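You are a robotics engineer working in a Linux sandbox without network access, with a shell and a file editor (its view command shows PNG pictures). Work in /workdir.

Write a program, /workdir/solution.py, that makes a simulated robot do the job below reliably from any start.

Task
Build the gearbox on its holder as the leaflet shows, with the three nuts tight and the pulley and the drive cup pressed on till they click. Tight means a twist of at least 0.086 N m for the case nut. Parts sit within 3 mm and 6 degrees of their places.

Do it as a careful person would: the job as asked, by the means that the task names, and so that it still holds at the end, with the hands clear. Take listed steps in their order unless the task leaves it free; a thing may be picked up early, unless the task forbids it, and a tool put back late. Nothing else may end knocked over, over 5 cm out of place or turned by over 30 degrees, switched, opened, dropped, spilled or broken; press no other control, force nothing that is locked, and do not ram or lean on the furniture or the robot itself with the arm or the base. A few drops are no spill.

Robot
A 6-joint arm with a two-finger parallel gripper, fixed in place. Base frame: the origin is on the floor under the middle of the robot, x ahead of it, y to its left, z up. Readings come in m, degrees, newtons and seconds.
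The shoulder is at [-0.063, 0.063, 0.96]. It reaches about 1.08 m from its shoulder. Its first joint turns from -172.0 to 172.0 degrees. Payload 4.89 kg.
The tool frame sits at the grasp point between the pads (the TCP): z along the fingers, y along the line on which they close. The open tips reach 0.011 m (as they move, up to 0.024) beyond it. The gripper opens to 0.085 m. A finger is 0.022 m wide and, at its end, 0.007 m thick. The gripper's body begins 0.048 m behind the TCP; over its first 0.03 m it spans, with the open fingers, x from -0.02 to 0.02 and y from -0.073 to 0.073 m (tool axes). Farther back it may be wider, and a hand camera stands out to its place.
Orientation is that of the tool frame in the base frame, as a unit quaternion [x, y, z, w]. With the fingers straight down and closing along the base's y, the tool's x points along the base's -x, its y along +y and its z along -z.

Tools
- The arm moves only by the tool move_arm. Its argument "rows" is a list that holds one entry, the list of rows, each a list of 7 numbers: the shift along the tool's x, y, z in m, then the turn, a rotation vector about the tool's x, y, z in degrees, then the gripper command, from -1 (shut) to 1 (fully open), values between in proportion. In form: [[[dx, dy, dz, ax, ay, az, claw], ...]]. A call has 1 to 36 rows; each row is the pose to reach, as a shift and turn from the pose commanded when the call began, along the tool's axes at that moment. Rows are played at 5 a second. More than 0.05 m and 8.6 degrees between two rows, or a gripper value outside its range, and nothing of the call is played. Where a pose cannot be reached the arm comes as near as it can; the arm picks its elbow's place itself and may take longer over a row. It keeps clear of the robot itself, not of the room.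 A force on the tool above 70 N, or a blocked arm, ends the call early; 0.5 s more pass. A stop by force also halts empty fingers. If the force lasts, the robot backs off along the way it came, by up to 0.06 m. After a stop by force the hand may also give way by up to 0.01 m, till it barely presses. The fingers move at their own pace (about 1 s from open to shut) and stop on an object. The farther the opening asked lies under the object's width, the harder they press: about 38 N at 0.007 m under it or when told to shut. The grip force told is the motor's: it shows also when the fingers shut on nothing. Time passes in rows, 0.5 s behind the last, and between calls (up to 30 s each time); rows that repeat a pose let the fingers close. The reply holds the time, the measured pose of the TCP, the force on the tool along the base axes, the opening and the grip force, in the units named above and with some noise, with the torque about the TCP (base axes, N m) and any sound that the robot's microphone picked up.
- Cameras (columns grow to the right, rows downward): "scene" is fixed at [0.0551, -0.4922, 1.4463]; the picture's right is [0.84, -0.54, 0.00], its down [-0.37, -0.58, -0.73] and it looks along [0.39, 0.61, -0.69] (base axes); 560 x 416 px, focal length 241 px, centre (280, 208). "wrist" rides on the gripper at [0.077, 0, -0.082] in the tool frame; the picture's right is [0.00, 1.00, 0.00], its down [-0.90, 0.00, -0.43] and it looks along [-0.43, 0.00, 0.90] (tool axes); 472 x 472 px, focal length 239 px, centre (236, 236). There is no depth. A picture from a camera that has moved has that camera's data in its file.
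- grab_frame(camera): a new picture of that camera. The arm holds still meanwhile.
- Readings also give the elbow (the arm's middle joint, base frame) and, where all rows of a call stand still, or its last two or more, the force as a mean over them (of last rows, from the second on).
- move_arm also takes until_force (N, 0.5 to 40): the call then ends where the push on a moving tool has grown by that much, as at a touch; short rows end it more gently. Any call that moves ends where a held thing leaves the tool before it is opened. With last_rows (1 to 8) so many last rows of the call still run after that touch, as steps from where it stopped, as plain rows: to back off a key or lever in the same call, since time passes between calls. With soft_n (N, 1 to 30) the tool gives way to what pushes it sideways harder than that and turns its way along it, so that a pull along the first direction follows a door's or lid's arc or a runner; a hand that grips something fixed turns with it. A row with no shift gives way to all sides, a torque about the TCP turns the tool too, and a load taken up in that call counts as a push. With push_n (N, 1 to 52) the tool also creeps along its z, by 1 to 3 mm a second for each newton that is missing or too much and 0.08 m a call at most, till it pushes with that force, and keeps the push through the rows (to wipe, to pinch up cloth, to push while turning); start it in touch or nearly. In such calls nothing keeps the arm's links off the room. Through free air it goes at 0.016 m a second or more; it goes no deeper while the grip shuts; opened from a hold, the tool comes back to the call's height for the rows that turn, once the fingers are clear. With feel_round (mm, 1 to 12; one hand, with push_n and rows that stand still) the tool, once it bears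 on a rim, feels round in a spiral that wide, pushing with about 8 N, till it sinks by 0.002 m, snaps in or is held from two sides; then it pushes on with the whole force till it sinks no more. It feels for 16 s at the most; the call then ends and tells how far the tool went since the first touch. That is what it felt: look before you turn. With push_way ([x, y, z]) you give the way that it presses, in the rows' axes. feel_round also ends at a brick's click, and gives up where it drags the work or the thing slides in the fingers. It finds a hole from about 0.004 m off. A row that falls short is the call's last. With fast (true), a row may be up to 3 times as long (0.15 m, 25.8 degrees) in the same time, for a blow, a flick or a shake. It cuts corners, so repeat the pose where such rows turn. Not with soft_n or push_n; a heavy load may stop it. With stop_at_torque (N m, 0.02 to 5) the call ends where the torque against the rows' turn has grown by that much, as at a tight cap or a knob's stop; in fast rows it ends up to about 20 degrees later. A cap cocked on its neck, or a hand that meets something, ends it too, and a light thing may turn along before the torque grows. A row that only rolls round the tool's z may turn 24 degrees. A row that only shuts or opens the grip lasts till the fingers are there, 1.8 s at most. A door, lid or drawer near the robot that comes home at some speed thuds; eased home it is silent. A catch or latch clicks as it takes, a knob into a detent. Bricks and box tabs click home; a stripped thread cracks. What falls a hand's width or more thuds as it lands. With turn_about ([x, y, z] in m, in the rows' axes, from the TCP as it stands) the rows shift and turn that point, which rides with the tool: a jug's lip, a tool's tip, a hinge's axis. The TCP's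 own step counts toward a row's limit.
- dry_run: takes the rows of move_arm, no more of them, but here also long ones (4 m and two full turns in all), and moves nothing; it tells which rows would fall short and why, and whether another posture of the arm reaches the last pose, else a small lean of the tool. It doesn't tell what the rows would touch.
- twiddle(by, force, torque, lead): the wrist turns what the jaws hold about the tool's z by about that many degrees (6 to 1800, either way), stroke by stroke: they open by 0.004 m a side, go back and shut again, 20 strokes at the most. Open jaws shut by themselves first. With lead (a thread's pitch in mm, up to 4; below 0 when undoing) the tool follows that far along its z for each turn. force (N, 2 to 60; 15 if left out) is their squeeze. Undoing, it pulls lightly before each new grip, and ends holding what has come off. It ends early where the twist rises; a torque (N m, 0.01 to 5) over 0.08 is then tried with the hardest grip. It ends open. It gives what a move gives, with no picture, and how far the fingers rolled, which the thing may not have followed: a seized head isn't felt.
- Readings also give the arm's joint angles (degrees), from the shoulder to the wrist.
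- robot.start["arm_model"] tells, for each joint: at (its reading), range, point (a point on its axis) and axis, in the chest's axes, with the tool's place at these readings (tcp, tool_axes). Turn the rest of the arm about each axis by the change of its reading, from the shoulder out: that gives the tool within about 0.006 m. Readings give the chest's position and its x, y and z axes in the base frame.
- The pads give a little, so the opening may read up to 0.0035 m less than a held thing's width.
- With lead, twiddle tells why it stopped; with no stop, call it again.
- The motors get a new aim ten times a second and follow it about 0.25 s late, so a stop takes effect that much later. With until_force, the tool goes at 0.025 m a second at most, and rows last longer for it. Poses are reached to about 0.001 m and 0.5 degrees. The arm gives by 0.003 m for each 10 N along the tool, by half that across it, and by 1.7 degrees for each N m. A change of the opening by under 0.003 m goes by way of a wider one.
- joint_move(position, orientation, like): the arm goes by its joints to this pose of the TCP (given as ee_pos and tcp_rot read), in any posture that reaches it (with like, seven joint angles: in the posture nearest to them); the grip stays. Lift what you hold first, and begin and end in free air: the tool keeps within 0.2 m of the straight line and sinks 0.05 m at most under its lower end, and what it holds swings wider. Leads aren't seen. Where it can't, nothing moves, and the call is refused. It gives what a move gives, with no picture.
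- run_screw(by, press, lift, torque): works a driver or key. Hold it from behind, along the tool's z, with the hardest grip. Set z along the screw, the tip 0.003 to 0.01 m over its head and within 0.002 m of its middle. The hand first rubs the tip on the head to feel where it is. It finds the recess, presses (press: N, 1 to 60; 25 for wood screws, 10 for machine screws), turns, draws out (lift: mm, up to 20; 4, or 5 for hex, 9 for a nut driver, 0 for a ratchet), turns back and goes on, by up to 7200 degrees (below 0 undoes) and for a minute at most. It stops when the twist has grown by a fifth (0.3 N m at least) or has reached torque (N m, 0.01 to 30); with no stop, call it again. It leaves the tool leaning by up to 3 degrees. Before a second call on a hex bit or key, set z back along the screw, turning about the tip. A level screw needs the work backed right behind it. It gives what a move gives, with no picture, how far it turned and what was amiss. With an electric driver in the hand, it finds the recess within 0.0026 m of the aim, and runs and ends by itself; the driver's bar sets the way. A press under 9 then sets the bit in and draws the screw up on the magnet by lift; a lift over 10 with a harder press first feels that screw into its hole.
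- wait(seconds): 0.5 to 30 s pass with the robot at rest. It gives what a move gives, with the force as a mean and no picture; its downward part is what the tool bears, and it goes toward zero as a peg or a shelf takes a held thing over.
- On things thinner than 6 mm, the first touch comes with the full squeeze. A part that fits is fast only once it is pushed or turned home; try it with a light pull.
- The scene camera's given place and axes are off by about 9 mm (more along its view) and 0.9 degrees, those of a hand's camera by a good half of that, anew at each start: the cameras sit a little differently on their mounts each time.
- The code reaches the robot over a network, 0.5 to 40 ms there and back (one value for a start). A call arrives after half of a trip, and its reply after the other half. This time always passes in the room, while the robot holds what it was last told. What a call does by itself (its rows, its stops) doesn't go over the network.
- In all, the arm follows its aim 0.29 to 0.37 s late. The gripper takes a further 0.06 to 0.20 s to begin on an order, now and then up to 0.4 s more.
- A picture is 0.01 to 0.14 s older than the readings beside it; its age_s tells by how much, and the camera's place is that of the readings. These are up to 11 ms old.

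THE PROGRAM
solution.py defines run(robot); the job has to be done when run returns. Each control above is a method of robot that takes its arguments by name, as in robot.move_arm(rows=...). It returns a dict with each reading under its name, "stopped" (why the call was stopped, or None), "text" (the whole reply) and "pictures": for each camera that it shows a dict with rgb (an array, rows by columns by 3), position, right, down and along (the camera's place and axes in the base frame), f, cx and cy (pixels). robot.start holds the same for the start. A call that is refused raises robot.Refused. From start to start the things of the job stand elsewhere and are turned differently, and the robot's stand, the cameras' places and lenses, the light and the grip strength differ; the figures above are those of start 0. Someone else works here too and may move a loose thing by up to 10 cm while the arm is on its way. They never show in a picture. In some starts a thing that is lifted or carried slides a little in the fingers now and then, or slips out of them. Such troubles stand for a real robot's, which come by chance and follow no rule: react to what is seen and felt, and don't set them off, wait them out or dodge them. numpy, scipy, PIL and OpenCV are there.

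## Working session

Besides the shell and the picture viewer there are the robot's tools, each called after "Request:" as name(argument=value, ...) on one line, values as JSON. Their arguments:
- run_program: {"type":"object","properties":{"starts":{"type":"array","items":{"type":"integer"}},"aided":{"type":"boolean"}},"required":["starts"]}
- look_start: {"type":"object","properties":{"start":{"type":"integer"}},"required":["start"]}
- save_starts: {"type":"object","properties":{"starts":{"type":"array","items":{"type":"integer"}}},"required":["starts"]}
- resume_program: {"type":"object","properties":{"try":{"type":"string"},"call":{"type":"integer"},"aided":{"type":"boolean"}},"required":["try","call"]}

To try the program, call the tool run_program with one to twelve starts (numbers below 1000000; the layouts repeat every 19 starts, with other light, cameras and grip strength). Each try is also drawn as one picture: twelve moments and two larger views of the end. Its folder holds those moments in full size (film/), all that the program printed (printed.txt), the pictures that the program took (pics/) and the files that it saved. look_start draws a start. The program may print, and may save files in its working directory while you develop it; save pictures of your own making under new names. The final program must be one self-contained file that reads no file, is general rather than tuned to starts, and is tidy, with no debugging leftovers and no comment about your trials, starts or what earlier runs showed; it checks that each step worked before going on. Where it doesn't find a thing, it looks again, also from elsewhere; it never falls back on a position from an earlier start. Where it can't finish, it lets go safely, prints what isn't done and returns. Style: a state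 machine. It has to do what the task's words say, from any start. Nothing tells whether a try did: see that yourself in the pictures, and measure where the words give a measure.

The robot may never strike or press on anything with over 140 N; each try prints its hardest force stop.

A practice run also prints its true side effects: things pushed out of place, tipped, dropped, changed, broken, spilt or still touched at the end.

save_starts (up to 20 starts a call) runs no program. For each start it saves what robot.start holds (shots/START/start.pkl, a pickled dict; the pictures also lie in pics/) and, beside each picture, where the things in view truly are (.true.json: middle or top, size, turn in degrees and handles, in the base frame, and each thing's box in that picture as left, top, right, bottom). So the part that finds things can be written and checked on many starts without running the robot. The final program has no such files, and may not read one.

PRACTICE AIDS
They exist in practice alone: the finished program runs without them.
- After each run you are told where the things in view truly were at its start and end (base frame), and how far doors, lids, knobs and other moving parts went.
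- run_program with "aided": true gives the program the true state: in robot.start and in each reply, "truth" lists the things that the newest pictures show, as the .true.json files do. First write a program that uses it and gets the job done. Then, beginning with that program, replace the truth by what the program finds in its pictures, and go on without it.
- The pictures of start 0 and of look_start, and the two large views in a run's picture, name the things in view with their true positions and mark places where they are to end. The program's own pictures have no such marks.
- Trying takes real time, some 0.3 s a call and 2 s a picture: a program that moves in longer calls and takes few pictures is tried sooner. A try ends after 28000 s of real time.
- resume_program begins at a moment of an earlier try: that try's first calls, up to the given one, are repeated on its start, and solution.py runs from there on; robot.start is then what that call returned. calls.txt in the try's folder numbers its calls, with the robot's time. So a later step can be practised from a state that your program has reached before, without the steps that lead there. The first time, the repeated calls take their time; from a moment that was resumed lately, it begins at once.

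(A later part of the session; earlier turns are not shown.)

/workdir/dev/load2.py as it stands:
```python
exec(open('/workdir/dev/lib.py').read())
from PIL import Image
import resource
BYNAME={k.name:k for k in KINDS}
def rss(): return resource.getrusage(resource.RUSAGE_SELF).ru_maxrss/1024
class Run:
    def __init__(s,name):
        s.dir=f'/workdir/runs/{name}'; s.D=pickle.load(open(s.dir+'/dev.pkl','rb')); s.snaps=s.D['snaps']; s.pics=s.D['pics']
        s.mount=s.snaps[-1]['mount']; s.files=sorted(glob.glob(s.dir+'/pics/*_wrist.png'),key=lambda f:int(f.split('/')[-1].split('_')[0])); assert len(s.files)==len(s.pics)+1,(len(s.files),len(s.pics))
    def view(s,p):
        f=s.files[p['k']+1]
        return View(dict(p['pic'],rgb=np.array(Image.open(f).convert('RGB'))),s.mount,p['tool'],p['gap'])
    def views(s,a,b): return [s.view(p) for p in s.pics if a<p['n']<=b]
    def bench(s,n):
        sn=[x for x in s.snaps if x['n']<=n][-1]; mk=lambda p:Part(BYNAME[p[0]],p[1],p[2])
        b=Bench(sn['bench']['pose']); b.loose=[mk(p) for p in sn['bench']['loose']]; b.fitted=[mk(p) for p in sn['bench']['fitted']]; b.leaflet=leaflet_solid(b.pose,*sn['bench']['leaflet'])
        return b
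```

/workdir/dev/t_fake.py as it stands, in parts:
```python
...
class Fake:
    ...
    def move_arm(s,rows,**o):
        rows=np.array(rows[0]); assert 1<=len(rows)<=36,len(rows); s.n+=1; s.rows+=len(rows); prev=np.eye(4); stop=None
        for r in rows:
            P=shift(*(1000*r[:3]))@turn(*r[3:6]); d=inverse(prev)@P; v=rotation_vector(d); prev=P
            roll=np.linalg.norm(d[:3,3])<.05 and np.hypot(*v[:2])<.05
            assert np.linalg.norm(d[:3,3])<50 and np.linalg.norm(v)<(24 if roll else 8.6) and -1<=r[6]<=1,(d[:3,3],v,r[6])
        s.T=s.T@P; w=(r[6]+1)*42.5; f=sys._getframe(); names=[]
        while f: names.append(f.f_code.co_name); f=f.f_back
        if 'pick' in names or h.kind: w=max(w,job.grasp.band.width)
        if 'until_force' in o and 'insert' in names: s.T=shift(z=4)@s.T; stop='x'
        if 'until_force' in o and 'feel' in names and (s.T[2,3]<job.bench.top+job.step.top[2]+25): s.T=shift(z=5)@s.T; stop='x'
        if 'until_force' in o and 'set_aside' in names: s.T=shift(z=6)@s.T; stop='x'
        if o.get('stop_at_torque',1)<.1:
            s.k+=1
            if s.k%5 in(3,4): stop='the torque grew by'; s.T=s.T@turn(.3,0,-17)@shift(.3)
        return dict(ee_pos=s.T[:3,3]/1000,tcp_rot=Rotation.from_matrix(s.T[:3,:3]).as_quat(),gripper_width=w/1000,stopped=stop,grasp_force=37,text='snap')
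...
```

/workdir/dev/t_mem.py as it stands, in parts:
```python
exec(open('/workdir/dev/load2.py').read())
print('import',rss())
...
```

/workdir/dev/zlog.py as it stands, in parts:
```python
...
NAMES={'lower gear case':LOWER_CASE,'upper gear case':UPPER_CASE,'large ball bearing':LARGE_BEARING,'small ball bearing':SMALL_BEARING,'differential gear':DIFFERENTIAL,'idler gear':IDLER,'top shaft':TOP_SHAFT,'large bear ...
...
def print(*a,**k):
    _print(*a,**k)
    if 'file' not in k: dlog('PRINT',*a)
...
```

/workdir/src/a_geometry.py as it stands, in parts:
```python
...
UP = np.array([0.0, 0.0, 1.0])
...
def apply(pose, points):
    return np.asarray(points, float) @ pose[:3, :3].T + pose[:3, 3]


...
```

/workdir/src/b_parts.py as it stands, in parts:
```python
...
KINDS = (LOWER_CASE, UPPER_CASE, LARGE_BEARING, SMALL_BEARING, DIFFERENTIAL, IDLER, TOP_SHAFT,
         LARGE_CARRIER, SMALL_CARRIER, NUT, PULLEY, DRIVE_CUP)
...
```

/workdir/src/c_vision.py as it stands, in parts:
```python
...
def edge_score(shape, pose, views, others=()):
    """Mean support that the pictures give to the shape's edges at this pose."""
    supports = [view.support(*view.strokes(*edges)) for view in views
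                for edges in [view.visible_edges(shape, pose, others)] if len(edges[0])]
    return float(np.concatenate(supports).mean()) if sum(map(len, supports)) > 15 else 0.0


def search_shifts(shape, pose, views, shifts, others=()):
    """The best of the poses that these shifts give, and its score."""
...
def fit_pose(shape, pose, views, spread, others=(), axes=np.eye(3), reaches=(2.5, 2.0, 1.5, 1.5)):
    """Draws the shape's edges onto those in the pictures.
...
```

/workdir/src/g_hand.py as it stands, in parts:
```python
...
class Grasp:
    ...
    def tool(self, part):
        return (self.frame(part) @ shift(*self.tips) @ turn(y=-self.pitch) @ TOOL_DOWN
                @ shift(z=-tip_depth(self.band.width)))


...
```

```bash
cd /workdir; python - <<'EOF'
import glob,re
for f in sorted(glob.glob('runs/0[12]*/dev.txt')):
    st=''
    for l in open(f):
        if l.startswith('#'): st=l[:60].strip()
        m=re.search(r'held .* err \[\s*(\S+)\s+(\S+)\s+(\S+)\s*\] tilt (\S+)',l)
        if m and (abs(float(m[3]))>1.6 or abs(float(m[1]))>1.5): print(f[5:16],st,l.strip()[5:])
EOF
awk '/PICK small bearing/{f=1} /PICK top shaft/{f=0} f' runs/021_start88/dev.txt | grep -v "CHOOSE\|refit" | sed -e "s/stopped in row \([0-9]*\): the force on the tool changed.*as far along as the tool got/TOUCH r\1/" | cut -c1-170
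```

```text
017_start0/ #195 t=348 INSERT top shaft at 56, 0 mm tries 1 [ 1.3  0.1 43.6] axis [   0.5    0.  -100. ] w 7.6 err [ 2.4  0.2 -3.3] tilt 0
017_start0/ #249 t=445 INSERT top shaft at 56, 0 mm tries 2 [-1.2  0.  43.2] axis [  -1.8    0.  -100. ] w 7.8 err [ 0.3  0.3 -2.9] tilt 2
017_start0/ #249 t=445 INSERT top shaft at 56, 0 mm tries 2 [-0.7 -0.  43.2] axis [  -1.8   -0.  -100. ] w 7.8 err [ 0.8 -0.4 -2. ] tilt 1
017_start0/ #556 t=1041 INSERT case nut at 18.2, 20.4 mm tries 2 [ 1.7  0.1 32. ] axis [   0.1   -0.  -100. ] w 15.5 err [0.9 0.4 5.2] tilt 0
017_start0/ #556 t=1041 INSERT case nut at 18.2, 20.4 mm tries 2 [ 1.5  0.1 32. ] axis [   0.   -0. -100.] w 15.5 err [1.2 0.5 5.4] tilt 0
017_start0/ #596 t=1133 SET_ASIDE case nut at 18.2, 20.4 mm tries 3 [ 1.7  0.1 32. ] axis [   0.    0. -100.] w 15.5 err [ 1.8 -0.3  5.9] tilt 0
017_start0/ #625 t=1196 INSERT case nut at 18.2, 20.4 mm tries 4 [ 1.1  0.1 31.9] axis [  -0.2    0.  -100. ] w 15.4 err [ 1.6 -0.3  5.9] tilt 0
017_start0/ #625 t=1196 INSERT case nut at 18.2, 20.4 mm tries 4 [ 1.6  0.  31.9] axis [  -0.3   -0.  -100. ] w 15.4 err [2.1 0.6 6.1] tilt 0
017_start0/ #663 t=1286 SET_ASIDE case nut at 18.2, 20.4 mm tries 5 [ 1.   0.1 31.8] axis [  -0.3    0.  -100. ] w 15.4 err [ 1.3 -0.   5.3] tilt 0
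017_start0/ #693 t=1352 INSERT case nut at 18.2, 20.4 mm tries 6 [ 0.3 -0.  31.8] axis [  -0.2    0.  -100. ] w 16.0 err [-1.7 -0.3  5.1] tilt 0
017_start0/ #693 t=1352 INSERT case nut at 18.2, 20.4 mm tries 6 [-0.5 -0.  31.8] axis [  -0.2   -0.  -100. ] w 16.0 err [-2.  -0.   5.4] tilt 0
017_start0/ #729 t=1441 SET_ASIDE case nut at 18.2, 20.4 mm tries 7 [-0.7 -0.  31.8] axis [  -0.2    0.  -100. ] w 16.0 err [-1.9  0.3  5.6] tilt 0
017_start0/ #758 t=1504 INSERT case nut at 18.2, 20.4 mm tries 8 [ 0.9  0.2 31.8] axis [   0.3    0.  -100. ] w 15.9 err [1.1 0.2 5.3] tilt 0
017_start0/ #758 t=1504 INSERT case nut at 18.2, 20.4 mm tries 8 [ 0.9  0.1 31.8] axis [   0.3    0.  -100. ] w 15.9 err [1.4 0.5 5.8] tilt 0
017_start0/ #798 t=1596 SET_ASIDE case nut at 18.2, 20.4 mm tries 9 [ 0.8  0.2 31.8] axis [   0.3    0.  -100. ] w 15.9 err [0.9 0.7 6.1] tilt 0
017_start0/ #833 t=1664 INSERT case nut at 18.2, 20.4 mm tries 10 [ 0.6  0.2 31.9] axis [  -0.2   -0.  -100. ] w 15.7 err [1.1 0.9 5.8] tilt 0
017_start0/ #833 t=1664 INSERT case nut at 18.2, 20.4 mm tries 10 [ 0.7  0.2 31.9] axis [  -0.2   -0.  -100. ] w 15.7 err [1.3 0.8 5.4] tilt 0
017_start11 #254 t=430 INSERT top shaft at 56, 0 mm tries 1 [-0.6  0.  43.5] axis [ -4.    0.  -99.9] w 7.7 err [ 1.  -0.1 -1.9] tilt 2
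017_start11 #254 t=430 INSERT top shaft at 56, 0 mm tries 1 [ 0.1  0.1 43.5] axis [ -3.9   0.1 -99.9] w 7.7 err [ 1.3 -0.4 -2.2] tilt 0
017_start11 #254 t=430 INSERT top shaft at 56, 0 mm tries 1 [ 0.5  0.2 43.5] axis [ -3.9   0.1 -99.9] w 7.7 err [ 2.5  0.4 -2.1] tilt 0
017_start11 #351 t=635 INSERT top shaft at 56, 0 mm tries 4 [ 1.   0.1 43.5] axis [  -0.9    0.  -100. ] w 7.6 err [ 1.3  0.5 -2.3] tilt 1
017_start11 #351 t=635 INSERT top shaft at 56, 0 mm tries 4 [ 1.9  0.2 43.5] axis [  -0.9    0.1 -100. ] w 7.6 err [ 1.8  0.  -1.5] tilt 1
017_start11 #443 t=830 INSERT top shaft at 56, 0 mm tries 7 [ 1.  -0.1 43.4] axis [   0.9   -0.1 -100. ] w 7.6 err [ 2.2 -0.4 -2.1] tilt 0
017_start11 #443 t=830 INSERT top shaft at 56, 0 mm tries 7 [ 0.9 -0.1 43.4] axis [   0.9   -0.1 -100. ] w 7.6 err [ 2.   0.4 -1.5] tilt 0
017_start11 #522 t=988 INSERT idler gear at 33, 0 mm tries 1 [ 1.   0.  42.9] axis [   0.1    0.1 -100. ] w 7.7 err [ 2.1  0.3 -2.5] tilt 0
017_start11 #522 t=988 INSERT idler gear at 33, 0 mm tries 1 [ 0.8 -0.1 42.9] axis [   0.1    0.1 -100. ] w 7.7 err [ 0.6 -0.5 -2.9] tilt 6
017_start11 #682 t=1319 INSERT idler gear at 33, 0 mm tries 6 [ 1.1  0.  42.4] axis [  4.8   0.  -99.9] w 7.5 err [ 1.6  0.2 -1. ] tilt 1
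017_start18 #374 t=674 INSERT top shaft at 56, 0 mm tries 1 [ 0.3 -0.  44.1] axis [   0.8    0.  -100. ] w 7.5 err [ 2.  -0.3 -2.9] tilt 1
017_start18 #374 t=674 INSERT top shaft at 56, 0 mm tries 1 [ 0.9  0.1 44.1] axis [   0.8    0.1 -100. ] w 7.5 err [ 2.5 -0.  -1.7] tilt 6
017_start2/ #315 t=554 INSERT idler gear at 33, 0 mm tries 3 [ 0.9  0.1 42.3] axis [ -3.7  -0.  -99.9] w 7.8 err [ 2.   0.2 -3. ] tilt 2
017_start2/ #315 t=554 INSERT idler gear at 33, 0 mm tries 3 [ 0.2  0.1 42.3] axis [ -3.6   0.1 -99.9] w 7.8 err [ 2.   0.  -1.1] tilt 4
017_start2/ #359 t=646 INSERT idler gear at 33, 0 mm tries 4 [ 0.2 -0.1 43.1] axis [   0.9    0.  -100. ] w 7.5 err [ 1.1 -0.5 -2.6] tilt 4
017_start2/ #359 t=646 INSERT idler gear at 33, 0 mm tries 4 [-0.2  0.1 43.1] axis [   0.8    0.1 -100. ] w 7.5 err [ 1.8 -0.1 -1.8] tilt 1
017_start2/ #407 t=746 INSERT differential gear at 0, 0 mm tries 0 [-0.6  0.1 42.9] axis [  -0.   -0. -100.] w 10.9 err [ 0.8 -0.3 -2.3] tilt 1
017_start2/ #407 t=746 INSERT differential gear at 0, 0 mm tries 0 [-1.2  0.3 42.9] axis [   0.1    0.1 -100. ] w 10.9 err [ 0.1  0.4 -1.9] tilt 1
017_start2/ #407 t=746 INSERT differential gear at 0, 0 mm tries 0 [-1.6  0.3 42.9] axis [   0.     0.3 -100. ] w 10.9 err [-0.7  0.5 -1.7] tilt 6
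017_start2/ #447 t=838 SET_ASIDE differential gear at 0, 0 mm tries 1 [-1.1  0.3 42.9] axis [   0.1    0.4 -100. ] w 10.9 err [-0.2  0.  -1.7] tilt 1
017_start5/ #298 t=546 INSERT top shaft at 56, 0 mm tries 1 [ 1.   0.  43.6] axis [  -1.7    0.  -100. ] w 7.7 err [ 1.5 -0.  -2.5] tilt 1
017_start5/ #374 t=693 INSERT idler gear at 33, 0 mm tries 2 [ 0.5  0.1 42.9] axis [  -1.    0. -100.] w 7.6 err [ 1.2  0.8 -2.5] tilt 3
017_start7/ #522 t=1138 INSERT case nut at 18.2, 20.4 mm tries 2 [-0.1  0.  32.6] axis [  -0.4    0.  -100. ] w 15.5 err [-0.5  0.2  9.1] tilt 2
017_start7/ #522 t=1138 INSERT case nut at 18.2, 20.4 mm tries 2 [-0.2  0.  32.6] axis [  -0.4   -0.  -100. ] w 15.5 err [-0.7  0.2 10.2] tilt 5
017_start7/ #551 t=1226 SET_ASIDE case nut at 18.2, 20.4 mm tries 3 [-0.5 -0.  32.6] axis [  -0.4   -0.  -100. ] w 15.5 err [-1.4  0.2 10.3] tilt 5
017_start7/ #581 t=1295 INSERT case nut at 18.2, 20.4 mm tries 4 [ 0.2 -0.  31.7] axis [   0.3    0.  -100. ] w 15.3 err [-1.1  0.3  8.9] tilt 0
017_start7/ #581 t=1295 INSERT case nut at 18.2, 20.4 mm tries 4 [ 0.3  0.  31.7] axis [   0.4    0.  -100. ] w 15.3 err [-1.   0.5  8.2] tilt 1
017_start7/ #615 t=1386 SET_ASIDE case nut at 18.2, 20.4 mm tries 5 [ 0.1  0.  31.7] axis [   0.4    0.  -100. ] w 15.3 err [-1.6  0.3  8.4] tilt 0
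017_start7/ #643 t=1435 INSERT case nut at 18.2, 20.4 mm tries 6 [ 0.8  0.1 30.8] axis [  -0.1   -0.  -100. ] w 15.5 err [0.  0.4 7.2] tilt 0
017_start7/ #643 t=1435 INSERT case nut at 18.2, 20.4 mm tries 6 [ 1.3  0.1 30.8] axis [  -0.1   -0.  -100. ] w 15.5 err [ 0.7 -0.3  6.9] tilt 0
017_start7/ #681 t=1530 SET_ASIDE case nut at 18.2, 20.4 mm tries 7 [ 1.5  0.1 30.8] axis [  -0.1   -0.  -100. ] w 15.5 err [0.9 0.5 7.7] tilt 0
017_start7/ #723 t=1592 INSERT case nut at 18.2, 20.4 mm tries 8 [ 0.8  0.1 32. ] axis [  -0.6   -0.  -100. ] w 15.3 err [-0.5  0.3  8.4] tilt 1
017_start7/ #723 t=1592 INSERT case nut at 18.2, 20.4 mm tries 8 [ 0.6  0.1 32. ] axis [  -0.6   -0.  -100. ] w 15.3 err [-1.   0.2  8.8] tilt 0
017_start7/ #760 t=1687 SET_ASIDE case nut at 18.2, 20.4 mm tries 9 [ 0.   0.1 31.9] axis [  -0.6   -0.  -100. ] w 15.3 err [-0.9  0.5  8.2] tilt 0
017_start7/ #795 t=1756 INSERT case nut at 18.2, 20.4 mm tries 10 [ 0.4  0.  31.9] axis [  -0.6   -0.  -100. ] w 15.8 err [ 0.9 -0.2  8.1] tilt 0
017_start7/ #795 t=1756 INSERT case nut at 18.2, 20.4 mm tries 10 [ 0.3  0.  31.9] axis [  -0.6   -0.  -100. ] w 15.8 err [-0.1 -0.2  8. ] tilt 0
018_start13 #565 t=1159 INSERT case nut at 18.2, 20.4 mm tries 1 [ 0.6  0.1 31.9] axis [   0.8    0.  -100. ] w 15.7 err [ 1.6 -0.1  8.9] tilt 1
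018_start13 #592 t=1224 SET_ASIDE case nut at 18.2, 20.4 mm tries 2 [ 0.9  0.1 31.9] axis [   0.8    0.  -100. ] w 15.7 err [2.7 0.5 8. ] tilt 1
018_start13 #611 t=1256 INSERT case nut at 18.2, 20.4 mm tries 3 [-0.4  0.  30.7] axis [   0.5    0.  -100. ] w 15.1 err [0.5 0.5 7.1] tilt 0
018_start13 #637 t=1320 SET_ASIDE case nut at 18.2, 20.4 mm tries 4 [-0.7  0.  30.7] axis [   0.5    0.  -100. ] w 15.1 err [0.3 0.1 7. ] tilt 0
018_start13 #663 t=1358 INSERT case nut at 18.2, 20.4 mm tries 5 [ 0.2 -0.  32.1] axis [  -0.4    0.  -100. ] w 15.6 err [-0.9  0.   8.1] tilt 1
018_start13 #690 t=1423 SET_ASIDE case nut at 18.2, 20.4 mm tries 6 [ 0.4 -0.  32.1] axis [  -0.4    0.  -100. ] w 15.6 err [-1.1 -0.1  8.1] tilt 0
018_start13 #717 t=1462 INSERT case nut at 18.2, 20.4 mm tries 7 [ 0.3  0.  31. ] axis [   1.1   -0.  -100. ] w 15.8 err [1.4 0.4 7.8] tilt 1
018_start13 #741 t=1525 SET_ASIDE case nut at 18.2, 20.4 mm tries 8 [-0.  0. 31.] axis [   1.1   -0.  -100. ] w 15.8 err [ 1.4 -0.4  7.2] tilt 1
018_start13 #760 t=1557 INSERT case nut at 18.2, 20.4 mm tries 9 [-0.9  0.2 32. ] axis [   1.1    0.  -100. ] w 15.5 err [0.8 0.6 8.4] tilt 0
018_start7/ #527 t=1174 INSERT case nut at 18.2, -20.4 mm tries 1 [-1.   0.1 31.6] axis [  -0.4    0.  -100. ] w 15.4 err [-0.4 -0.3  7.8] tilt 0
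018_start7/ #550 t=1237 SET_ASIDE case nut at 18.2, -20.4 mm tries 2 [-1.4  0.1 31.6] axis [  -0.4    0.  -100. ] w 15.4 err [-1.3 -0.6  8.5] tilt 0
018_start7/ #571 t=1272 INSERT case nut at 18.2, -20.4 mm tries 3 [-0.6 -0.1 32.1] axis [  -0.1   -0.  -100. ] w 15.6 err [ 0.2 -0.3  8.8] tilt 0
018_start7/ #593 t=1334 SET_ASIDE case nut at 18.2, -20.4 mm tries 4 [-0.9 -0.1 32.1] axis [  -0.1   -0.  -100. ] w 15.6 err [-0.2 -0.2  8.5] tilt 0
018_start7/ #616 t=1371 INSERT case nut at 18.2, -20.4 mm tries 5 [ 0.7 -0.  32. ] axis [  -0.4   -0.  -100. ] w 15.7 err [1.4 0.  8.9] tilt 0
018_start7/ #643 t=1438 SET_ASIDE case nut at 18.2, -20.4 mm tries 6 [ 1.7  0.1 32. ] axis [  -0.4   -0.  -100. ] w 15.7 err [ 2.2 -0.3  9.2] tilt 0
018_start7/ #665 t=1473 INSERT case nut at 18.2, -20.4 mm tries 7 [-0.   0.  31.7] axis [  -0.    0. -100.] w 15.5 err [ 0.4 -0.3  8.2] tilt 0
018_start7/ #688 t=1536 SET_ASIDE case nut at 18.2, -20.4 mm tries 8 [-0.   0.1 31.7] axis [  -0.    0. -100.] w 15.5 err [-0.2 -0.4  8.4] tilt 0
018_start7/ #709 t=1571 INSERT case nut at 18.2, -20.4 mm tries 9 [ 0.1  0.  32.3] axis [  -0.1    0.  -100. ] w 15.6 err [ 0.7 -0.4  9.1] tilt 0
019_start38 #723 t=1572 SET_ASIDE drive cup at 0, 0 mm tries 2 [11.1 -0.  30.4] axis [-86.4   0.  -50.4] w 17.6 err [-0.5  0.1  1.7] tilt 90
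019_start47 #672 t=1396 INSERT drive cup at 0, 0 mm tries 3 [-0.2 -0.1 36.7] axis [   0.4    0.  -100. ] w 17.7 err [-1.6  0.3  0.4] tilt 180
019_start47 #672 t=1396 INSERT drive cup at 0, 0 mm tries 3 [-0.  -0.1 36.7] axis [   0.3    0.  -100. ] w 17.7 err [-1.7 -0.4  0.3] tilt 180
020_start67 #270 t=462 SET_ASIDE differential gear at 0, 0 mm tries 0 [ 4.6 -0.2 29.1] axis [-34.7  -0.2 -93.8] w 37.4 err [-1.7 -0.1  0.3] tilt 0
021_start83 #197 t=360 INSERT top shaft at 56, 0 mm tries 0 [-1.5  0.  43.4] axis [  -0.    0. -100.] w 7.5 err [-1.1  0.3 -9.3] tilt 1
021_start83 #197 t=360 INSERT top shaft at 56, 0 mm tries 0 [-1.5  0.1 43.4] axis [  -0.    0. -100.] w 7.5 err [-0.9 -0.  -5.3] tilt 0
021_start83 #215 t=416 SET_ASIDE top shaft at 56, 0 mm tries 1 [-0.2  0.1 43.4] axis [  -0.     0.1 -100. ] w 7.5 err [ 0.7  0.1 -3.7] tilt 5
021_start86 #237 t=428 SET_ASIDE differential gear at 0, 0 mm tries 0 [ 3.8  0.3 29.4] axis [-34.7   0.1 -93.8] w 37.4 err [-1.6  0.   0.5] tilt 1
021_start88 #383 t=647 INSERT idler gear at 33, 0 mm tries 0 [ 1.6 -0.1 42.3] axis [  -0.2   -0.  -100. ] w 7.5 err [ 2.6 -0.4 -4.7] tilt 3
#103 t=203 PICK small bearing at 56, 0 mm tries 0 [small bearing [  55.1 -180.2   -6.7] lean 0 w16 p0 c0.0 play 14 aside False]
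PRINT pick: the fingers did not close on the small bearing
#122 t=229 LOOK_AROUND small bearing at 56, 0 mm tries 1
    15 loose: top shaft [-159. -187.   13.] lean 0/0 like 0.78 e 0.2; small bearing [-100.   44.   -5.] lean 0/0 like 0.98 e 0.8; small bearing [ 102. -247.   -7.] lean 0
    TRUE [(array([ 103., -247.,   -7.]), 0), (array([-100.,   44.,   -5.]), 0)]
#141 t=261 PICK small bearing at 56, 0 mm tries 1 [small bearing [ 102.4 -246.9   -6.7] lean 0 w16 p-10 c2.9 play 14 aside True]
    gripped w 16.0
#155 t=288 SET_ASIDE small bearing at 56, 0 mm tries 1
    held [-8.5  0.  26.2] axis [ 17.2   0.  -98.5] w 16.0 err [-0.5  0.  -0.2] tilt 0
    #159 {'until_force': 3} tcp [ 126.5 -231.3   16.9] F [-0.7 -0.8  0.6] Tz 0.03 w 16.0 TOUCH r11 
#162 t=301 PICK small bearing at 56, 0 mm tries 2 [small bearing [ 100.2 -227.5   -6.6] lean 0 w16 p0 c0.0 play 14 aside False]
    gripped w 15.7
#182 t=326 INSERT small bearing at 56, 0 mm tries 2
    #183 {} tcp [  92.7 -119.8   76.5] F [1.  1.3 0.7] Tz 0.0 w 0.3 stopped in row 12: the held thing left the tool; the commanded pose is now the measured one 
PRINT insert: the small bearing slipped out of the fingers
#183 t=329 LOOK_AROUND small bearing at 56, 0 mm tries 3
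    15 loose: top shaft [-159. -187.   13.] lean 0/0 like 0.78 e 0.2; small bearing [-100.   44.   -5.] lean 0/0 like 0.98 e 0.8; small bearing [  82. -191.   -7.] lean 0
    TRUE [(array([  82., -191.,   -7.]), 0), (array([-100.,   44.,   -5.]), 0)]
#201 t=360 PICK small bearing at 56, 0 mm tries 3 [small bearing [  81.6 -191.2   -6.6] lean 0 w16 p0 c0.0 play 14 aside False]
    gripped w 16.0
#212 t=386 INSERT small bearing at 56, 0 mm tries 3
    held [-0.4  0.1 28.3] axis [  -0.2    0.  -100. ] w 16.0 err [-0.2 -0.3 -0.1] tilt 0
    #224 {'until_force': 5} tcp [56.5 -0.  34. ] F [-0.6 -0.2  0.3] Tz 0.03 w 16.0 TOUCH r8 
#227 t=408 CHECK small bearing at 56, 0 mm tries 3
    #231 {'until_force': 4} tcp [55.3 -0.1 36.5] F [-0.8  0.   1.2] Tz 0.0 w 0.0 TOUCH r8 
    felt -0.1
#232 t=416 PICK small bearing at 33, 0 mm tries 0 [small bearing [-100.3   44.4   -4.6] lean 0 w16 p0 c0.0 play 14 aside False]
    gripped w 16.3
#249 t=439 INSERT small bearing at 33, 0 mm tries 0
    held [-0.1  0.1 27.9] axis [   0.   -0. -100.] w 16.3 err [-0.8 -0.2 -0.5] tilt 1
    #261 {'until_force': 5} tcp [33.   0.7 36.5] F [ 0.6  1.2 -0.5] Tz 0.01 w 16.3 TOUCH r6 
#264 t=459 CHECK small bearing at 33, 0 mm tries 0
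    #268 {'until_force': 4} tcp [32.3 -0.5 36.3] F [1.8 0.1 0. ] Tz -0.03 w 0.2 TOUCH r8 
    felt -0.3
#269 t=467 PICK large bearing at 0, 0 mm tries 0 [large bearing [-296.   116.4   -4.6] lean 0 w24 p0 c0.0 play 14 aside False]
    gripped w 24.0
#283 t=488 INSERT large bearing at 0, 0 mm tries 0
    #284 {} tcp [-198.2   82.2   74.1] F [ 0.7  1.9 -1.8] Tz -0.03 w 0.0 stopped in row 8: the held thing left the tool; the commanded pose is now the measured one 
PRINT insert: the large bearing slipped out of the fingers
#284 t=490 LOOK_AROUND large bearing at 0, 0 mm tries 1
    cpu 15
    13 loose: top shaft [-159. -187.   13.] lean 0/0 like 0.78 e 0.2; large bearing [-295.  114.   -5.] lean 0/0 like 1.08 e 0.7 missing []
    TRUE [(array([-295.,  114.,   -5.]), 0)]
#294 t=502 PICK large bearing at 0, 0 mm tries 1 [large bearing [-294.6  113.8   -4.6] lean 0 w24 p0 c0.0 play 14 aside False]
    gripped w 24.1
#309 t=538 INSERT large bearing at 0, 0 mm tries 1
    held [-0.1  0.1 27.7] axis [   0.    0. -100.] w 23.7 err [-0.6 -0.2  0. ] tilt 0
    #318 {'until_force': 5} tcp [ 0.7  0.6 33.4] F [-1.7  2.7  1.3] Tz -0.06 w 23.7 TOUCH r8 
#321 t=557 CHECK large bearing at 0, 0 mm tries 1
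    #325 {'until_force': 4} tcp [-0.2 -1.5 36.3] F [0.3 0.1 0.4] Tz -0.01 w 0.2 TOUCH r7 
    felt -0.3
```

```bash
cd /workdir; cat > dev/t_held.py <<'EOF'
exec(open('/workdir/dev/load2.py').read())
import os
S=[]
for d in sorted(glob.glob('/workdir/runs/021_*')+glob.glob('/workdir/runs/019_*')+glob.glob('/workdir/runs/022_*')):
    if not os.path.exists(d+'/dev.pkl'): continue
    R=Run(d.split('/')[-1])
    for p in R.pics:
        if p['kind'] and p['state'] in('insert','set_aside') and p['truth']:
            kind=BYNAME[p['kind']]; pose=p['tool']@p['held']; m=apply(pose,kind.shape.middle)
            T=[np.multiply(t['centre'],1000) for t in p['truth'] if NAMES.get(t['name']) is kind]
            if T:
                t=min(T,key=lambda t:np.linalg.norm(t-m))
                if np.linalg.norm(t-m)<14: S.append((d[-2:],p['n'],p['state'],kind,R.view(p),pose,t))
def E(kind,pose,t,tool): return (t-apply(pose,kind.shape.middle))@tool[:3,:3]
def old(kind,pose,view):
    return fit_pose(kind.shape,pose,[view],[2,.3,.2,.3,.3,.3 if kind.is_round else 3],axes=view.tool[:3,:3])
def slid(kind,pose,view):
    p,_=search_shifts(kind.shape,pose,[view],np.outer(np.arange(2,16,.5),-UP))
    return fit_pose(kind.shape,p,[view],[.3,.3,2,.3,.3,.3 if kind.is_round else 3],axes=view.tool[:3,:3])
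rows=[]
for d,n,st,kind,v,pose,t in S:
    a,b=old(kind,pose,v),slid(kind,pose,v); sa,sb=(edge_score(kind.shape,q,[v]) for q in(a,b))
    e0,ea,eb=(E(kind,q,t,v.tool) for q in(pose,a,b)); rows.append((kind.name,e0,ea))
    if sb>sa-.03 or abs(e0[2])>2: print(d,n,st,kind.name,'prior',e0[::2].round(1),'old',ea[::2].round(1),f'{sa:.2f}','slid',eb[::2].round(1),f'{sb:.2f} by {pose[2,3]-b[2,3]:.1f}')
for k in KINDS:
    r=[x for x in rows if x[0]==k.name and abs(x[1][2])<2]
    print(k.name,len(r),'prior',np.mean([x[1] for x in r],0),np.std([x[1] for x in r],0),'old',np.mean([x[2] for x in r],0),np.std([x[2] for x in r],0))
EOF
python dev/t_held.py
```

```text
38 332 insert differential gear prior [-0.3  0.2] old [-0.8  0.2] 0.45 slid [-0.4 -0.3] 0.45 by 0.5
38 358 insert upper case prior [-0.4 -0.7] old [-0.5 -0.7] 0.51 slid [-0.5 -0.8] 0.51 by 0.1
38 415 insert small carrier prior [-0.2 -0.3] old [-0.5 -0.4] 0.71 slid [-0.1 -0.9] 0.72 by 0.6
38 485 set_aside small carrier prior [0.2 0.8] old [0.4 0.7] 0.35 slid [-4.  -3.6] 0.34 by 6.1
38 510 set_aside small carrier prior [-0.1 -1. ] old [-0.1 -1. ] 0.48 slid [ 3.2 -4.5] 0.52 by 4.8
38 538 insert small carrier prior [-0.1 -0.3] old [-0.1 -0.3] 0.67 slid [ 0.  -0.5] 0.68 by 0.2
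38 633 insert case nut prior [ 0.1 -0. ] old [ 0.7 -0. ] 0.61 slid [0.2 0.5] 0.62 by -0.5
38 725 set_aside drive cup prior [ 0.2 -1.6] old [ 0.5 -1.7] 0.54 slid [ 1.4 -2.9] 0.54 by 1.7
38 817 insert belt pulley prior [-0.1 -0.1] old [ 0.1 -0.2] 0.65 slid [ 0.2 -0.4] 0.65 by 0.3
40 87 insert small bearing prior [-0.2 -1. ] old [-0.2 -1. ] 0.55 slid [-0.1 -1.4] 0.59 by 0.4
45 70 insert lower case prior [-0.4 -0.1] old [-0.  -0.1] 0.61 slid [-0.1 -0.1] 0.61 by -0.0
45 146 insert small bearing prior [-0.4 -0.1] old [ 0.  -0.1] 0.70 slid [-0.3  0.4] 0.70 by -0.6
45 178 insert small bearing prior [ 0.3 -0.5] old [ 0.6 -0.5] 0.64 slid [ 0.4 -0.2] 0.65 by -0.3
45 235 insert large bearing prior [-0.2 -0.4] old [ 0.2 -0.4] 0.80 slid [-0.1  0.1] 0.80 by -0.5
45 400 insert differential gear prior [-0.1 -0.4] old [-0.2 -0.3] 0.41 slid [-0.1 -2.7] 0.42 by 2.3
45 488 insert upper case prior [-1.1  0.9] old [-0.3  0.7] 0.61 slid [-0.3  0.2] 0.62 by 0.5
45 564 insert small carrier prior [-0.2  0.1] old [-0.   0.1] 0.75 slid [ 0. -0.] 0.75 by 0.2
45 636 set_aside small carrier prior [-0.  -0.2] old [-0.3 -0.2] 0.69 slid [ 0.1 -0.8] 0.69 by 0.6
45 653 insert small carrier prior [0.3 0.1] old [0.3 0. ] 0.64 slid [ 0.4 -0.2] 0.64 by 0.2
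45 690 insert large carrier prior [ 0.3 -0.4] old [ 0.6 -0.4] 0.74 slid [ 0.4 -0.1] 0.74 by -0.2
45 728 insert case nut prior [0.4 0.6] old [0.3 0.6] 0.61 slid [ 0.6 -0.1] 0.61 by 0.7
47 70 insert lower case prior [-0.3 -0.4] old [-0.2 -0.4] 0.65 slid [-0.2 -0.5] 0.65 by 0.1
47 178 insert large bearing prior [ 0.2 -0.6] old [ 0.3 -0.5] 0.69 slid [ 0.1 -0.2] 0.70 by -0.4
47 337 insert upper case prior [-0.1 -0.5] old [-0.  -0.6] 0.63 slid [ 0.  -0.8] 0.63 by 0.3
47 371 insert small carrier prior [ 0.2 -0.3] old [ 0.2 -0.4] 0.70 slid [ 0.3 -0.5] 0.71 by 0.2
47 401 insert small carrier prior [-0.2 -0.2] old [-0.3 -0.3] 0.74 slid [-0.1 -0.7] 0.75 by 0.4
47 539 set_aside case nut prior [-0.2  0. ] old [-0.2 -0. ] 0.62 slid [-0.4  0.1] 0.61 by -0.1
47 564 insert case nut prior [ 0.5 -0.5] old [ 0.4 -0.6] 0.62 slid [ 0.6 -0.9] 0.62 by 0.4
47 674 insert drive cup prior [ 1.4 -0.4] old [ 1.6 -0.4] 0.38 slid [ 1.3 -2.5] 0.61 by 2.1
47 687 insert drive cup prior [ 1.9 -0.3] old [ 1.7 -0.3] 0.32 slid [ 1.8 -2.8] 0.60 by 2.5
47 701 set_aside drive cup prior [1.4 0.3] old [1.5 0.3] 0.34 slid [ 1.4 -2. ] 0.58 by 2.2
47 722 insert drive cup prior [-0.   0.1] old [-0.1  0.1] 0.60 slid [ 0.  -0.2] 0.61 by 0.3
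47 798 set_aside drive cup prior [-0.2 -0.2] old [-0.1 -0.3] 0.61 slid [-0.1 -0.3] 0.61 by 0.1
47 815 insert drive cup prior [ 0.6 -0.5] old [ 0.4 -0.5] 0.60 slid [ 0.7 -0.9] 0.61 by 0.4
47 823 insert drive cup prior [0.5 0.3] old [0.5 0.2] 0.64 slid [0.6 0. ] 0.64 by 0.2
47 829 set_aside drive cup prior [-0.2 -0.6] old [-0.2 -0.6] 0.58 slid [-0.1 -0.7] 0.57 by 0.2
47 877 insert belt pulley prior [ 0.  -0.3] old [ 0.2 -0.4] 0.71 slid [ 0.3 -0.6] 0.71 by 0.3
76 69 insert lower case prior [-0.3 -0.7] old [-0.2 -0.6] 0.55 slid [-0.3 -0.5] 0.55 by 0.0
76 133 insert small bearing prior [ 0.2 -0.5] old [ 0.2 -0.4] 0.54 slid [ 0.2 -0.4] 0.54 by -0.0
76 256 insert differential gear prior [0.2 0.2] old [0.5 0.2] 0.49 slid [0.2 0.4] 0.49 by -0.2
76 286 insert upper case prior [-0.1 -0.4] old [-0.4 -0.3] 0.56 slid [-0.3 -0.4] 0.56 by 0.1
76 311 insert small carrier prior [0.6 0.3] old [0.4 0.2] 0.72 slid [ 0.8 -0.3] 0.73 by 0.6
76 348 insert small carrier prior [-0.   0.5] old [-0.2  0.5] 0.63 slid [0.1 0.1] 0.63 by 0.4
76 383 insert large carrier prior [-0.5 -0.5] old [-0.7 -0.5] 0.72 slid [-0.5 -0.8] 0.72 by 0.3
76 417 insert case nut prior [-0.4 -0.1] old [ 0.2 -0.1] 0.61 slid [-0.2 -0. ] 0.59 by -0.1
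76 476 insert case nut prior [-0.5 -0.5] old [ 0.1 -0.5] 0.55 slid [-0.4 -0.7] 0.54 by 0.2
76 522 insert case nut prior [ 0.  -0.1] old [ 0.3 -0.1] 0.61 slid [ 0.1 -0.1] 0.62 by -0.0
76 604 insert belt pulley prior [ 0.1 -0.3] old [ 0.7 -0.4] 0.66 slid [ 0.4 -0.1] 0.65 by -0.2
77 68 insert lower case prior [-0.6 -0. ] old [-0.6  0.1] 0.57 slid [-0.6  0.1] 0.57 by -0.2
77 123 insert small bearing prior [ 0.7 -1.1] old [ 0.9 -1.1] 0.77 slid [ 0.7 -0.9] 0.77 by -0.2
77 155 insert large bearing prior [-0.2 -0. ] old [-0.1  0.1] 0.76 slid [-0.3  0.3] 0.77 by -0.3
77 274 insert upper case prior [ 0.  -1.1] old [-0. -1.] 0.57 slid [-0. -1.] 0.57 by -0.1
77 311 insert small carrier prior [-0.3  0. ] old [-0.1 -0. ] 0.78 slid [-0.1 -0. ] 0.78 by 0.1
77 334 insert small carrier prior [-0.4 -0.7] old [-0.3 -0.7] 0.76 slid [-0.3 -0.7] 0.76 by 0.0
77 363 insert large carrier prior [ 0.5 -0.8] old [ 0.5 -0.8] 0.75 slid [ 0.7 -1.1] 0.75 by 0.3
77 414 insert case nut prior [-0.7 -0.5] old [-0.2 -0.5] 0.59 slid [-0.5 -0.3] 0.59 by -0.2
77 476 insert case nut prior [-0.3 -0.1] old [-0.  -0.1] 0.55 slid [-0.1 -0.3] 0.54 by 0.2
77 529 insert case nut prior [-0.4 -0.9] old [ 0.  -0.9] 0.70 slid [-0.3 -0.4] 0.70 by -0.4
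77 596 insert drive cup prior [ 0.2 -0.6] old [ 0.3 -0.6] 0.59 slid [ 0.4 -0.8] 0.61 by 0.3
77 628 insert belt pulley prior [ 0.6 -0.5] old [ 0.9 -0.6] 0.70 slid [ 1.  -0.7] 0.69 by 0.3
80 74 insert lower case prior [-0.8 -0.2] old [-0.4 -0. ] 0.57 slid [-0.4 -0.6] 0.55 by 0.1
80 168 insert large bearing prior [-0.4  0.7] old [-0.4  0.7] 0.79 slid [-0.5  0.8] 0.79 by -0.2
80 289 insert upper case prior [-0.6  0.5] old [-0.3  0.3] 0.60 slid [-0.3  0.1] 0.60 by 0.3
80 329 insert small carrier prior [-0.4  0.4] old [-0.3  0.4] 0.79 slid [-0.2  0.3] 0.79 by 0.1
80 359 insert small carrier prior [-0.   0.5] old [0.  0.5] 0.75 slid [0.1 0.4] 0.75 by 0.1
80 420 insert case nut prior [0.1 0.6] old [-0.   0.6] 0.58 slid [0.2 0.1] 0.58 by 0.5
80 481 insert case nut prior [-0.7 -0.8] old [-0.2 -0.8] 0.52 slid [-0.5 -0.6] 0.51 by -0.2
80 537 insert case nut prior [0.1 1.1] old [-0.   1.1] 0.65 slid [0.2 0.7] 0.66 by 0.4
80 618 insert belt pulley prior [0.6 0.3] old [0.9 0.2] 0.68 slid [0.9 0. ] 0.68 by 0.3
82 71 insert lower case prior [ 0.3 -0.9] old [ 0.2 -0.7] 0.51 slid [ 0.1 -0.6] 0.51 by -0.2
82 111 insert small bearing prior [ 0.5 -0.7] old [ 0.6 -0.6] 0.74 slid [ 0.5 -0.6] 0.74 by -0.1
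82 146 insert small bearing prior [ 0.2 -0.6] old [ 0.2 -0.5] 0.71 slid [ 0.2 -0.6] 0.71 by 0.0
82 303 insert upper case prior [-0.  -0.3] old [-0.  -0.4] 0.61 slid [ 0.  -0.4] 0.60 by 0.2
82 331 insert small carrier prior [ 0.1 -0.7] old [ 0.2 -0.7] 0.79 slid [ 0.3 -0.9] 0.79 by 0.2
82 365 insert small carrier prior [-0.2 -0.4] old [-0.  -0.4] 0.75 slid [-0.1 -0.4] 0.75 by 0.0
82 397 insert large carrier prior [0.6 0.5] old [0.3 0.5] 0.75 slid [0.6 0. ] 0.76 by 0.5
82 441 insert case nut prior [-0.5 -0.4] old [-0.1 -0.4] 0.60 slid [-0.3 -0.5] 0.60 by 0.1
82 491 insert case nut prior [ 0.2 -0.1] old [ 0.3 -0.1] 0.50 slid [ 0.4 -0.4] 0.52 by 0.3
82 547 insert case nut prior [ 0.5 -0. ] old [ 0.4 -0. ] 0.68 slid [ 0.6 -0.4] 0.68 by 0.4
82 598 insert drive cup prior [-0.9  0.2] old [-0.6  0.2] 0.52 slid [-0.7  0.1] 0.52 by 0.1
82 637 insert belt pulley prior [0.2 0.2] old [0.2 0.1] 0.68 slid [ 0.5 -0.3] 0.68 by 0.5
83 72 insert lower case prior [-0.3 -0.5] old [-0.3 -0.7] 0.63 slid [-0.2 -0.9] 0.63 by 0.3
83 129 insert small bearing prior [0.2 1.6] old [-0.7  1.6] 0.57 slid [0.2 0.3] 0.58 by 1.3
83 199 insert top shaft prior [-0.5  9.3] old [1.1 9.3] 0.27 slid [-0.5  0.4] 0.34 by 8.8
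83 209 insert top shaft prior [0.9 5.3] old [0.9 5.3] 0.28 slid [ 0.9 -1.9] 0.30 by 7.2
83 217 set_aside top shaft prior [0.5 3.7] old [-0.7  3.7] 0.25 slid [ 0.5 -1.7] 0.28 by 5.4
83 356 insert upper case prior [-0.6 -0.4] old [-0.3 -0.5] 0.62 slid [-0.3 -0.7] 0.62 by 0.2
83 394 insert small carrier prior [ 0.2 -0.7] old [ 0.1 -0.8] 0.65 slid [ 0.3 -1.2] 0.65 by 0.4
83 424 insert small carrier prior [-0.1  0.1] old [-0.1  0. ] 0.58 slid [ 0.  -0.2] 0.58 by 0.2
83 456 insert large carrier prior [-0.1 -0.3] old [-0.4 -0.3] 0.70 slid [-0.1 -0.7] 0.70 by 0.4
83 488 insert case nut prior [-0.4 -0.1] old [-0.3 -0.2] 0.60 slid [-0.2 -0.4] 0.60 by 0.3
83 565 insert case nut prior [-0.2 -0.2] old [-0.  -0.3] 0.57 slid [-0.  -0.4] 0.58 by 0.2
83 635 insert case nut prior [ 0.5 -0.2] old [ 0.6 -0.3] 0.57 slid [ 0.6 -0.5] 0.58 by 0.3
83 723 insert belt pulley prior [-0.7 -0.1] old [-0.5 -0.2] 0.57 slid [-0.5 -0.4] 0.58 by 0.3
84 69 insert lower case prior [-0.6 -0. ] old [-0.5  0.1] 0.61 slid [-0.6  0.1] 0.61 by -0.3
84 130 insert small bearing prior [-0.3 -0.1] old [-0.3 -0.1] 0.75 slid [-0.2 -0.3] 0.75 by 0.2
84 318 insert small carrier prior [-0.3 -0.4] old [-0.4 -0.5] 0.81 slid [-0.2 -0.8] 0.82 by 0.3
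84 353 insert small carrier prior [ 0.3 -0.4] old [ 0.4 -0.5] 0.79 slid [ 0.4 -0.5] 0.79 by 0.1
84 380 insert large carrier prior [-0.2 -0.4] old [-0.1 -0.5] 0.80 slid [-0.  -0.7] 0.80 by 0.2
84 432 insert case nut prior [-0.2 -0.2] old [-0.2 -0.3] 0.62 slid [-0.1 -0.5] 0.63 by 0.3
84 487 insert case nut prior [-0.7 -0.6] old [-0.3 -0.6] 0.56 slid [-0.6 -0.4] 0.55 by -0.3
84 538 insert case nut prior [-0.4 -0. ] old [-0.2 -0. ] 0.68 slid [-0.3  0. ] 0.68 by -0.1
84 595 insert drive cup prior [-0.1 -0.4] old [-0.2 -0.5] 0.58 slid [-0.  -0.8] 0.58 by 0.3
84 623 insert belt pulley prior [ 0.5 -0.2] old [ 0.9 -0.3] 0.72 slid [ 0.8 -0.4] 0.72 by 0.1
86 283 insert upper case prior [-0.3 -0.2] old [-0.5 -0.2] 0.60 slid [-0.5 -0.3] 0.60 by 0.1
86 323 insert small carrier prior [-0.6 -0.4] old [-0.4 -0.4] 0.80 slid [-0.4 -0.4] 0.80 by -0.0
86 365 insert small carrier prior [ 0.1 -0.2] old [ 0.1 -0.2] 0.77 slid [ 0.3 -0.4] 0.77 by 0.2
86 389 insert large carrier prior [-0.1  0.1] old [-0.   0.1] 0.78 slid [-0.   0.1] 0.77 by 0.1
86 447 insert case nut prior [1.1 0.2] old [1.  0.2] 0.64 slid [ 1.3 -0.3] 0.64 by 0.5
86 498 insert case nut prior [0.7 0.6] old [0.5 0.6] 0.56 slid [0.8 0. ] 0.57 by 0.6
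86 548 insert case nut prior [-0.5 -0.7] old [-0.1 -0.7] 0.70 slid [-0.3 -0.4] 0.70 by -0.2
86 632 insert belt pulley prior [ 0.3 -0.8] old [ 0.6 -0.9] 0.72 slid [ 0.7 -1.1] 0.71 by 0.3
87 117 insert lower case prior [-0.4 -1.1] old [ 0.1 -0.9] 0.64 slid [-0.  -0.7] 0.63 by -0.5
87 139 insert small bearing prior [ 0.6 -0.6] old [ 0.4 -0.6] 0.72 slid [ 0.6 -1. ] 0.72 by 0.4
87 178 insert small bearing prior [ 0.  -0.7] old [ 0.1 -0.7] 0.66 slid [ 0.1 -0.8] 0.66 by 0.1
87 209 insert large bearing prior [ 0.4 -0.9] old [ 0.7 -0.9] 0.81 slid [ 0.4 -0.5] 0.81 by -0.5
87 266 insert idler gear prior [ 0.7 -0.7] old [ 0.7 -0.7] 0.49 slid [ 0.8 -1. ] 0.49 by 0.3
87 327 insert upper case prior [ 0.4 -0.6] old [-0.1 -0.4] 0.60 slid [-0.1 -0.4] 0.60 by -0.1
87 397 set_aside small carrier prior [ 0.2 -0.6] old [ 0.4 -0.6] 0.73 slid [-0.1 -0.2] 0.72 by -0.3
87 422 insert small carrier prior [-0.5  0.2] old [-0.6  0.1] 0.70 slid [-0.4 -0.2] 0.70 by 0.3
87 453 insert large carrier prior [-0.1 -0.9] old [-0.  -0.9] 0.76 slid [ 0.1 -1.1] 0.76 by 0.2
87 488 insert case nut prior [ 0.  -1.1] old [ 0.1 -1.1] 0.65 slid [ 0.2 -1.2] 0.65 by 0.2
87 566 insert case nut prior [ 0.2 -1. ] old [ 0.4 -1. ] 0.58 slid [ 0.3 -1. ] 0.58 by 0.0
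87 617 insert case nut prior [-0.2 -0.7] old [-0.3 -0.8] 0.61 slid [-0.1 -1.2] 0.62 by 0.5
87 707 insert belt pulley prior [ 0.9 -0.7] old [ 0.8 -0.7] 0.58 slid [ 1.1 -1.2] 0.59 by 0.5
88 385 insert idler gear prior [-1.4  4.7] old [-2.6  4.7] 0.35 slid [-1.3  1.4] 0.37 by 3.2
88 440 insert differential gear prior [-0.   0.2] old [-0.1  0.2] 0.40 slid [-0.3 -7.8] 0.37 by 8.0
88 476 insert upper case prior [-0.2  0.9] old [-0.1  0.9] 0.58 slid [0.1 0.1] 0.59 by 0.8
88 508 insert small carrier prior [0.2 1.5] old [-0.9  1.4] 0.73 slid [ 0.3 -0.1] 0.75 by 1.6
88 554 insert small carrier prior [-0.6  1. ] old [-0.6  0.9] 0.72 slid [-0.4  0.8] 0.72 by 0.2
88 684 insert case nut prior [ 0.3 -0.6] old [ 0.8 -0.6] 0.54 slid [ 0.5 -0.4] 0.54 by -0.2
88 748 insert case nut prior [-0.1 -0.3] old [ 0.1 -0.3] 0.61 slid [ 0.1 -0.3] 0.61 by 0.0
88 847 insert belt pulley prior [0.2 0.4] old [0.5 0.3] 0.70 slid [0.4 0.3] 0.69 by 0.1
89 70 insert lower case prior [-0.2  0.5] old [-0.6  0.6] 0.61 slid [-0.6  0.6] 0.61 by -0.3
89 278 set_aside differential gear prior [0.5 1.4] old [0.3 1.4] 0.69 slid [0.6 0.6] 0.68 by 0.7
89 353 insert small carrier prior [-0.1  0. ] old [-0.4 -0. ] 0.78 slid [ 0.  -0.5] 0.78 by 0.5
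89 427 insert large carrier prior [-0.8 -0.2] old [-0.6 -0.2] 0.79 slid [-0.5 -0.3] 0.80 by 0.2
89 457 insert case nut prior [0.7 0.2] old [0.6 0.2] 0.64 slid [ 0.8 -0.2] 0.64 by 0.4
89 650 insert belt pulley prior [-0.  -0.5] old [ 0.4 -0.5] 0.72 slid [ 0.2 -0.5] 0.71 by 0.0
90 98 insert small bearing prior [ 0.  -0.1] old [-0.1 -0.1] 0.59 slid [ 0.1 -0.4] 0.59 by 0.3
90 128 insert small bearing prior [ 0.1 -0.2] old [ 0.2 -0.2] 0.59 slid [ 0.1 -0.2] 0.59 by 0.0
90 160 insert large bearing prior [ 0.2 -0.6] old [ 0.2 -0.5] 0.76 slid [ 0.2 -0.5] 0.76 by -0.1
90 195 insert top shaft prior [-0.4 -0.6] old [-0.3 -0.5] 0.27 slid [ -0.5 -17.6] 0.26 by 17.0
90 289 insert upper case prior [-0.4 -0.3] old [-0.8 -0.4] 0.60 slid [-0.6 -0.7] 0.60 by 0.5
90 351 insert small carrier prior [-0.3  0.4] old [-0.3  0.4] 0.68 slid [-0.2  0.2] 0.68 by 0.2
90 394 insert small carrier prior [ 0.3 -0.3] old [ 0.3 -0.4] 0.66 slid [ 0.5 -0.6] 0.66 by 0.3
90 429 insert large carrier prior [0.4 0.2] old [0.2 0.2] 0.71 slid [ 0.4 -0.1] 0.71 by 0.3
90 459 insert case nut prior [-0.4 -0.1] old [-0.2 -0.1] 0.60 slid [-0.3 -0.2] 0.61 by 0.1
90 516 insert case nut prior [-0.5 -0.4] old [-0.2 -0.4] 0.54 slid [-0.3 -0.4] 0.53 by 0.0
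90 564 insert case nut prior [-0.3  0.4] old [-0.4  0.4] 0.61 slid [-0.1 -0.1] 0.62 by 0.6
90 663 insert belt pulley prior [ 0.6 -0.2] old [ 0.7 -0.2] 0.56 slid [ 0.8 -0.5] 0.56 by 0.3
93 75 insert lower case prior [-0.2  0. ] old [-0.3  0.2] 0.63 slid [-0.4  0.3] 0.63 by -0.2
93 185 insert large bearing prior [-0.1 -0.7] old [-0.2 -0.6] 0.81 slid [-0.2 -0.6] 0.81 by -0.1
93 321 insert upper case prior [-1.  -0.2] old [-0.8 -0.4] 0.59 slid [-0.7 -0.6] 0.59 by 0.3
93 352 insert small carrier prior [-0.2 -0. ] old [-0.1 -0. ] 0.79 slid [-0.1 -0.1] 0.79 by 0.1
93 391 insert small carrier prior [0.1 0.3] old [-0.3  0.3] 0.78 slid [ 0.1 -0.3] 0.79 by 0.6
93 425 insert large carrier prior [ 0.6 -0.2] old [ 0.5 -0.2] 0.79 slid [ 0.6 -0.4] 0.78 by 0.2
93 452 insert case nut prior [-0.  -0.6] old [-0.2 -0.7] 0.60 slid [ 0.1 -1.2] 0.60 by 0.6
93 509 insert case nut prior [-0.4 -0. ] old [-0.3 -0.1] 0.54 slid [-0.2 -0.4] 0.54 by 0.3
93 569 insert case nut prior [-0.1 -0. ] old [-0.1 -0. ] 0.69 slid [ 0.  -0.2] 0.69 by 0.2
93 617 insert drive cup prior [-0.6 -0.3] old [-0.2 -0.3] 0.56 slid [-0.4 -0.1] 0.56 by -0.2
93 662 insert belt pulley prior [ 0.5 -0.8] old [ 0.8 -0.9] 0.70 slid [ 0.8 -0.9] 0.70 by 0.1
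lower case 15 prior [-0.3   0.02 -0.29] [0.32 0.32 0.52] old [-0.18 -0.08 -0.21] [0.31 0.39 0.48]
upper case 17 prior [-0.38 -0.06 -0.17] [0.43 0.29 0.53] old [-0.36 -0.16 -0.22] [0.28 0.26 0.49]
large bearing 15 prior [-0.1  -0.1  -0.26] [0.33 0.27 0.45] old [ 0.1 -0.2 -0.2] [0.32 0.26 0.45]
small bearing 34 prior [ 0.09 -0.02 -0.32] [0.36 0.35 0.49] old [ 0.32 -0.08 -0.31] [0.38 0.33 0.49]
differential gear 19 prior [ 0.11 -0.04 -0.2 ] [0.31 0.33 0.61] old [ 0.29 -0.15 -0.13] [0.6  0.31 0.59]
idler gear 15 prior [-0.18 -0.1  -0.21] [0.61 0.32 0.53] old [ 0.19 -0.16 -0.2 ] [0.45 0.31 0.53]
top shaft 15 prior [ 0.01  0.05 -0.29] [0.34 0.2  0.29] old [ 0.18  0.01 -0.29] [0.37 0.2  0.29]
large carrier 15 prior [-0.09  0.05 -0.13] [0.5  0.23 0.47] old [-0.02 -0.05 -0.17] [0.41 0.22 0.46]
small carrier 35 prior [-0.09 -0.04 -0.03] [0.31 0.28 0.51] old [-0.12 -0.13 -0.06] [0.32 0.3  0.5 ]
case nut 42 prior [-0.04  0.05 -0.22] [0.4  0.31 0.48] old [ 0.16  0.   -0.25] [0.4  0.33 0.48]
belt pulley 16 prior [ 0.21 -0.01 -0.27] [0.39 0.31 0.37] old [ 0.49 -0.11 -0.35] [0.37 0.36 0.37]
drive cup 29 prior [ 0.05  0.04 -0.19] [0.68 0.34 0.44] old [ 0.18  0.04 -0.22] [0.64 0.37 0.44]
```

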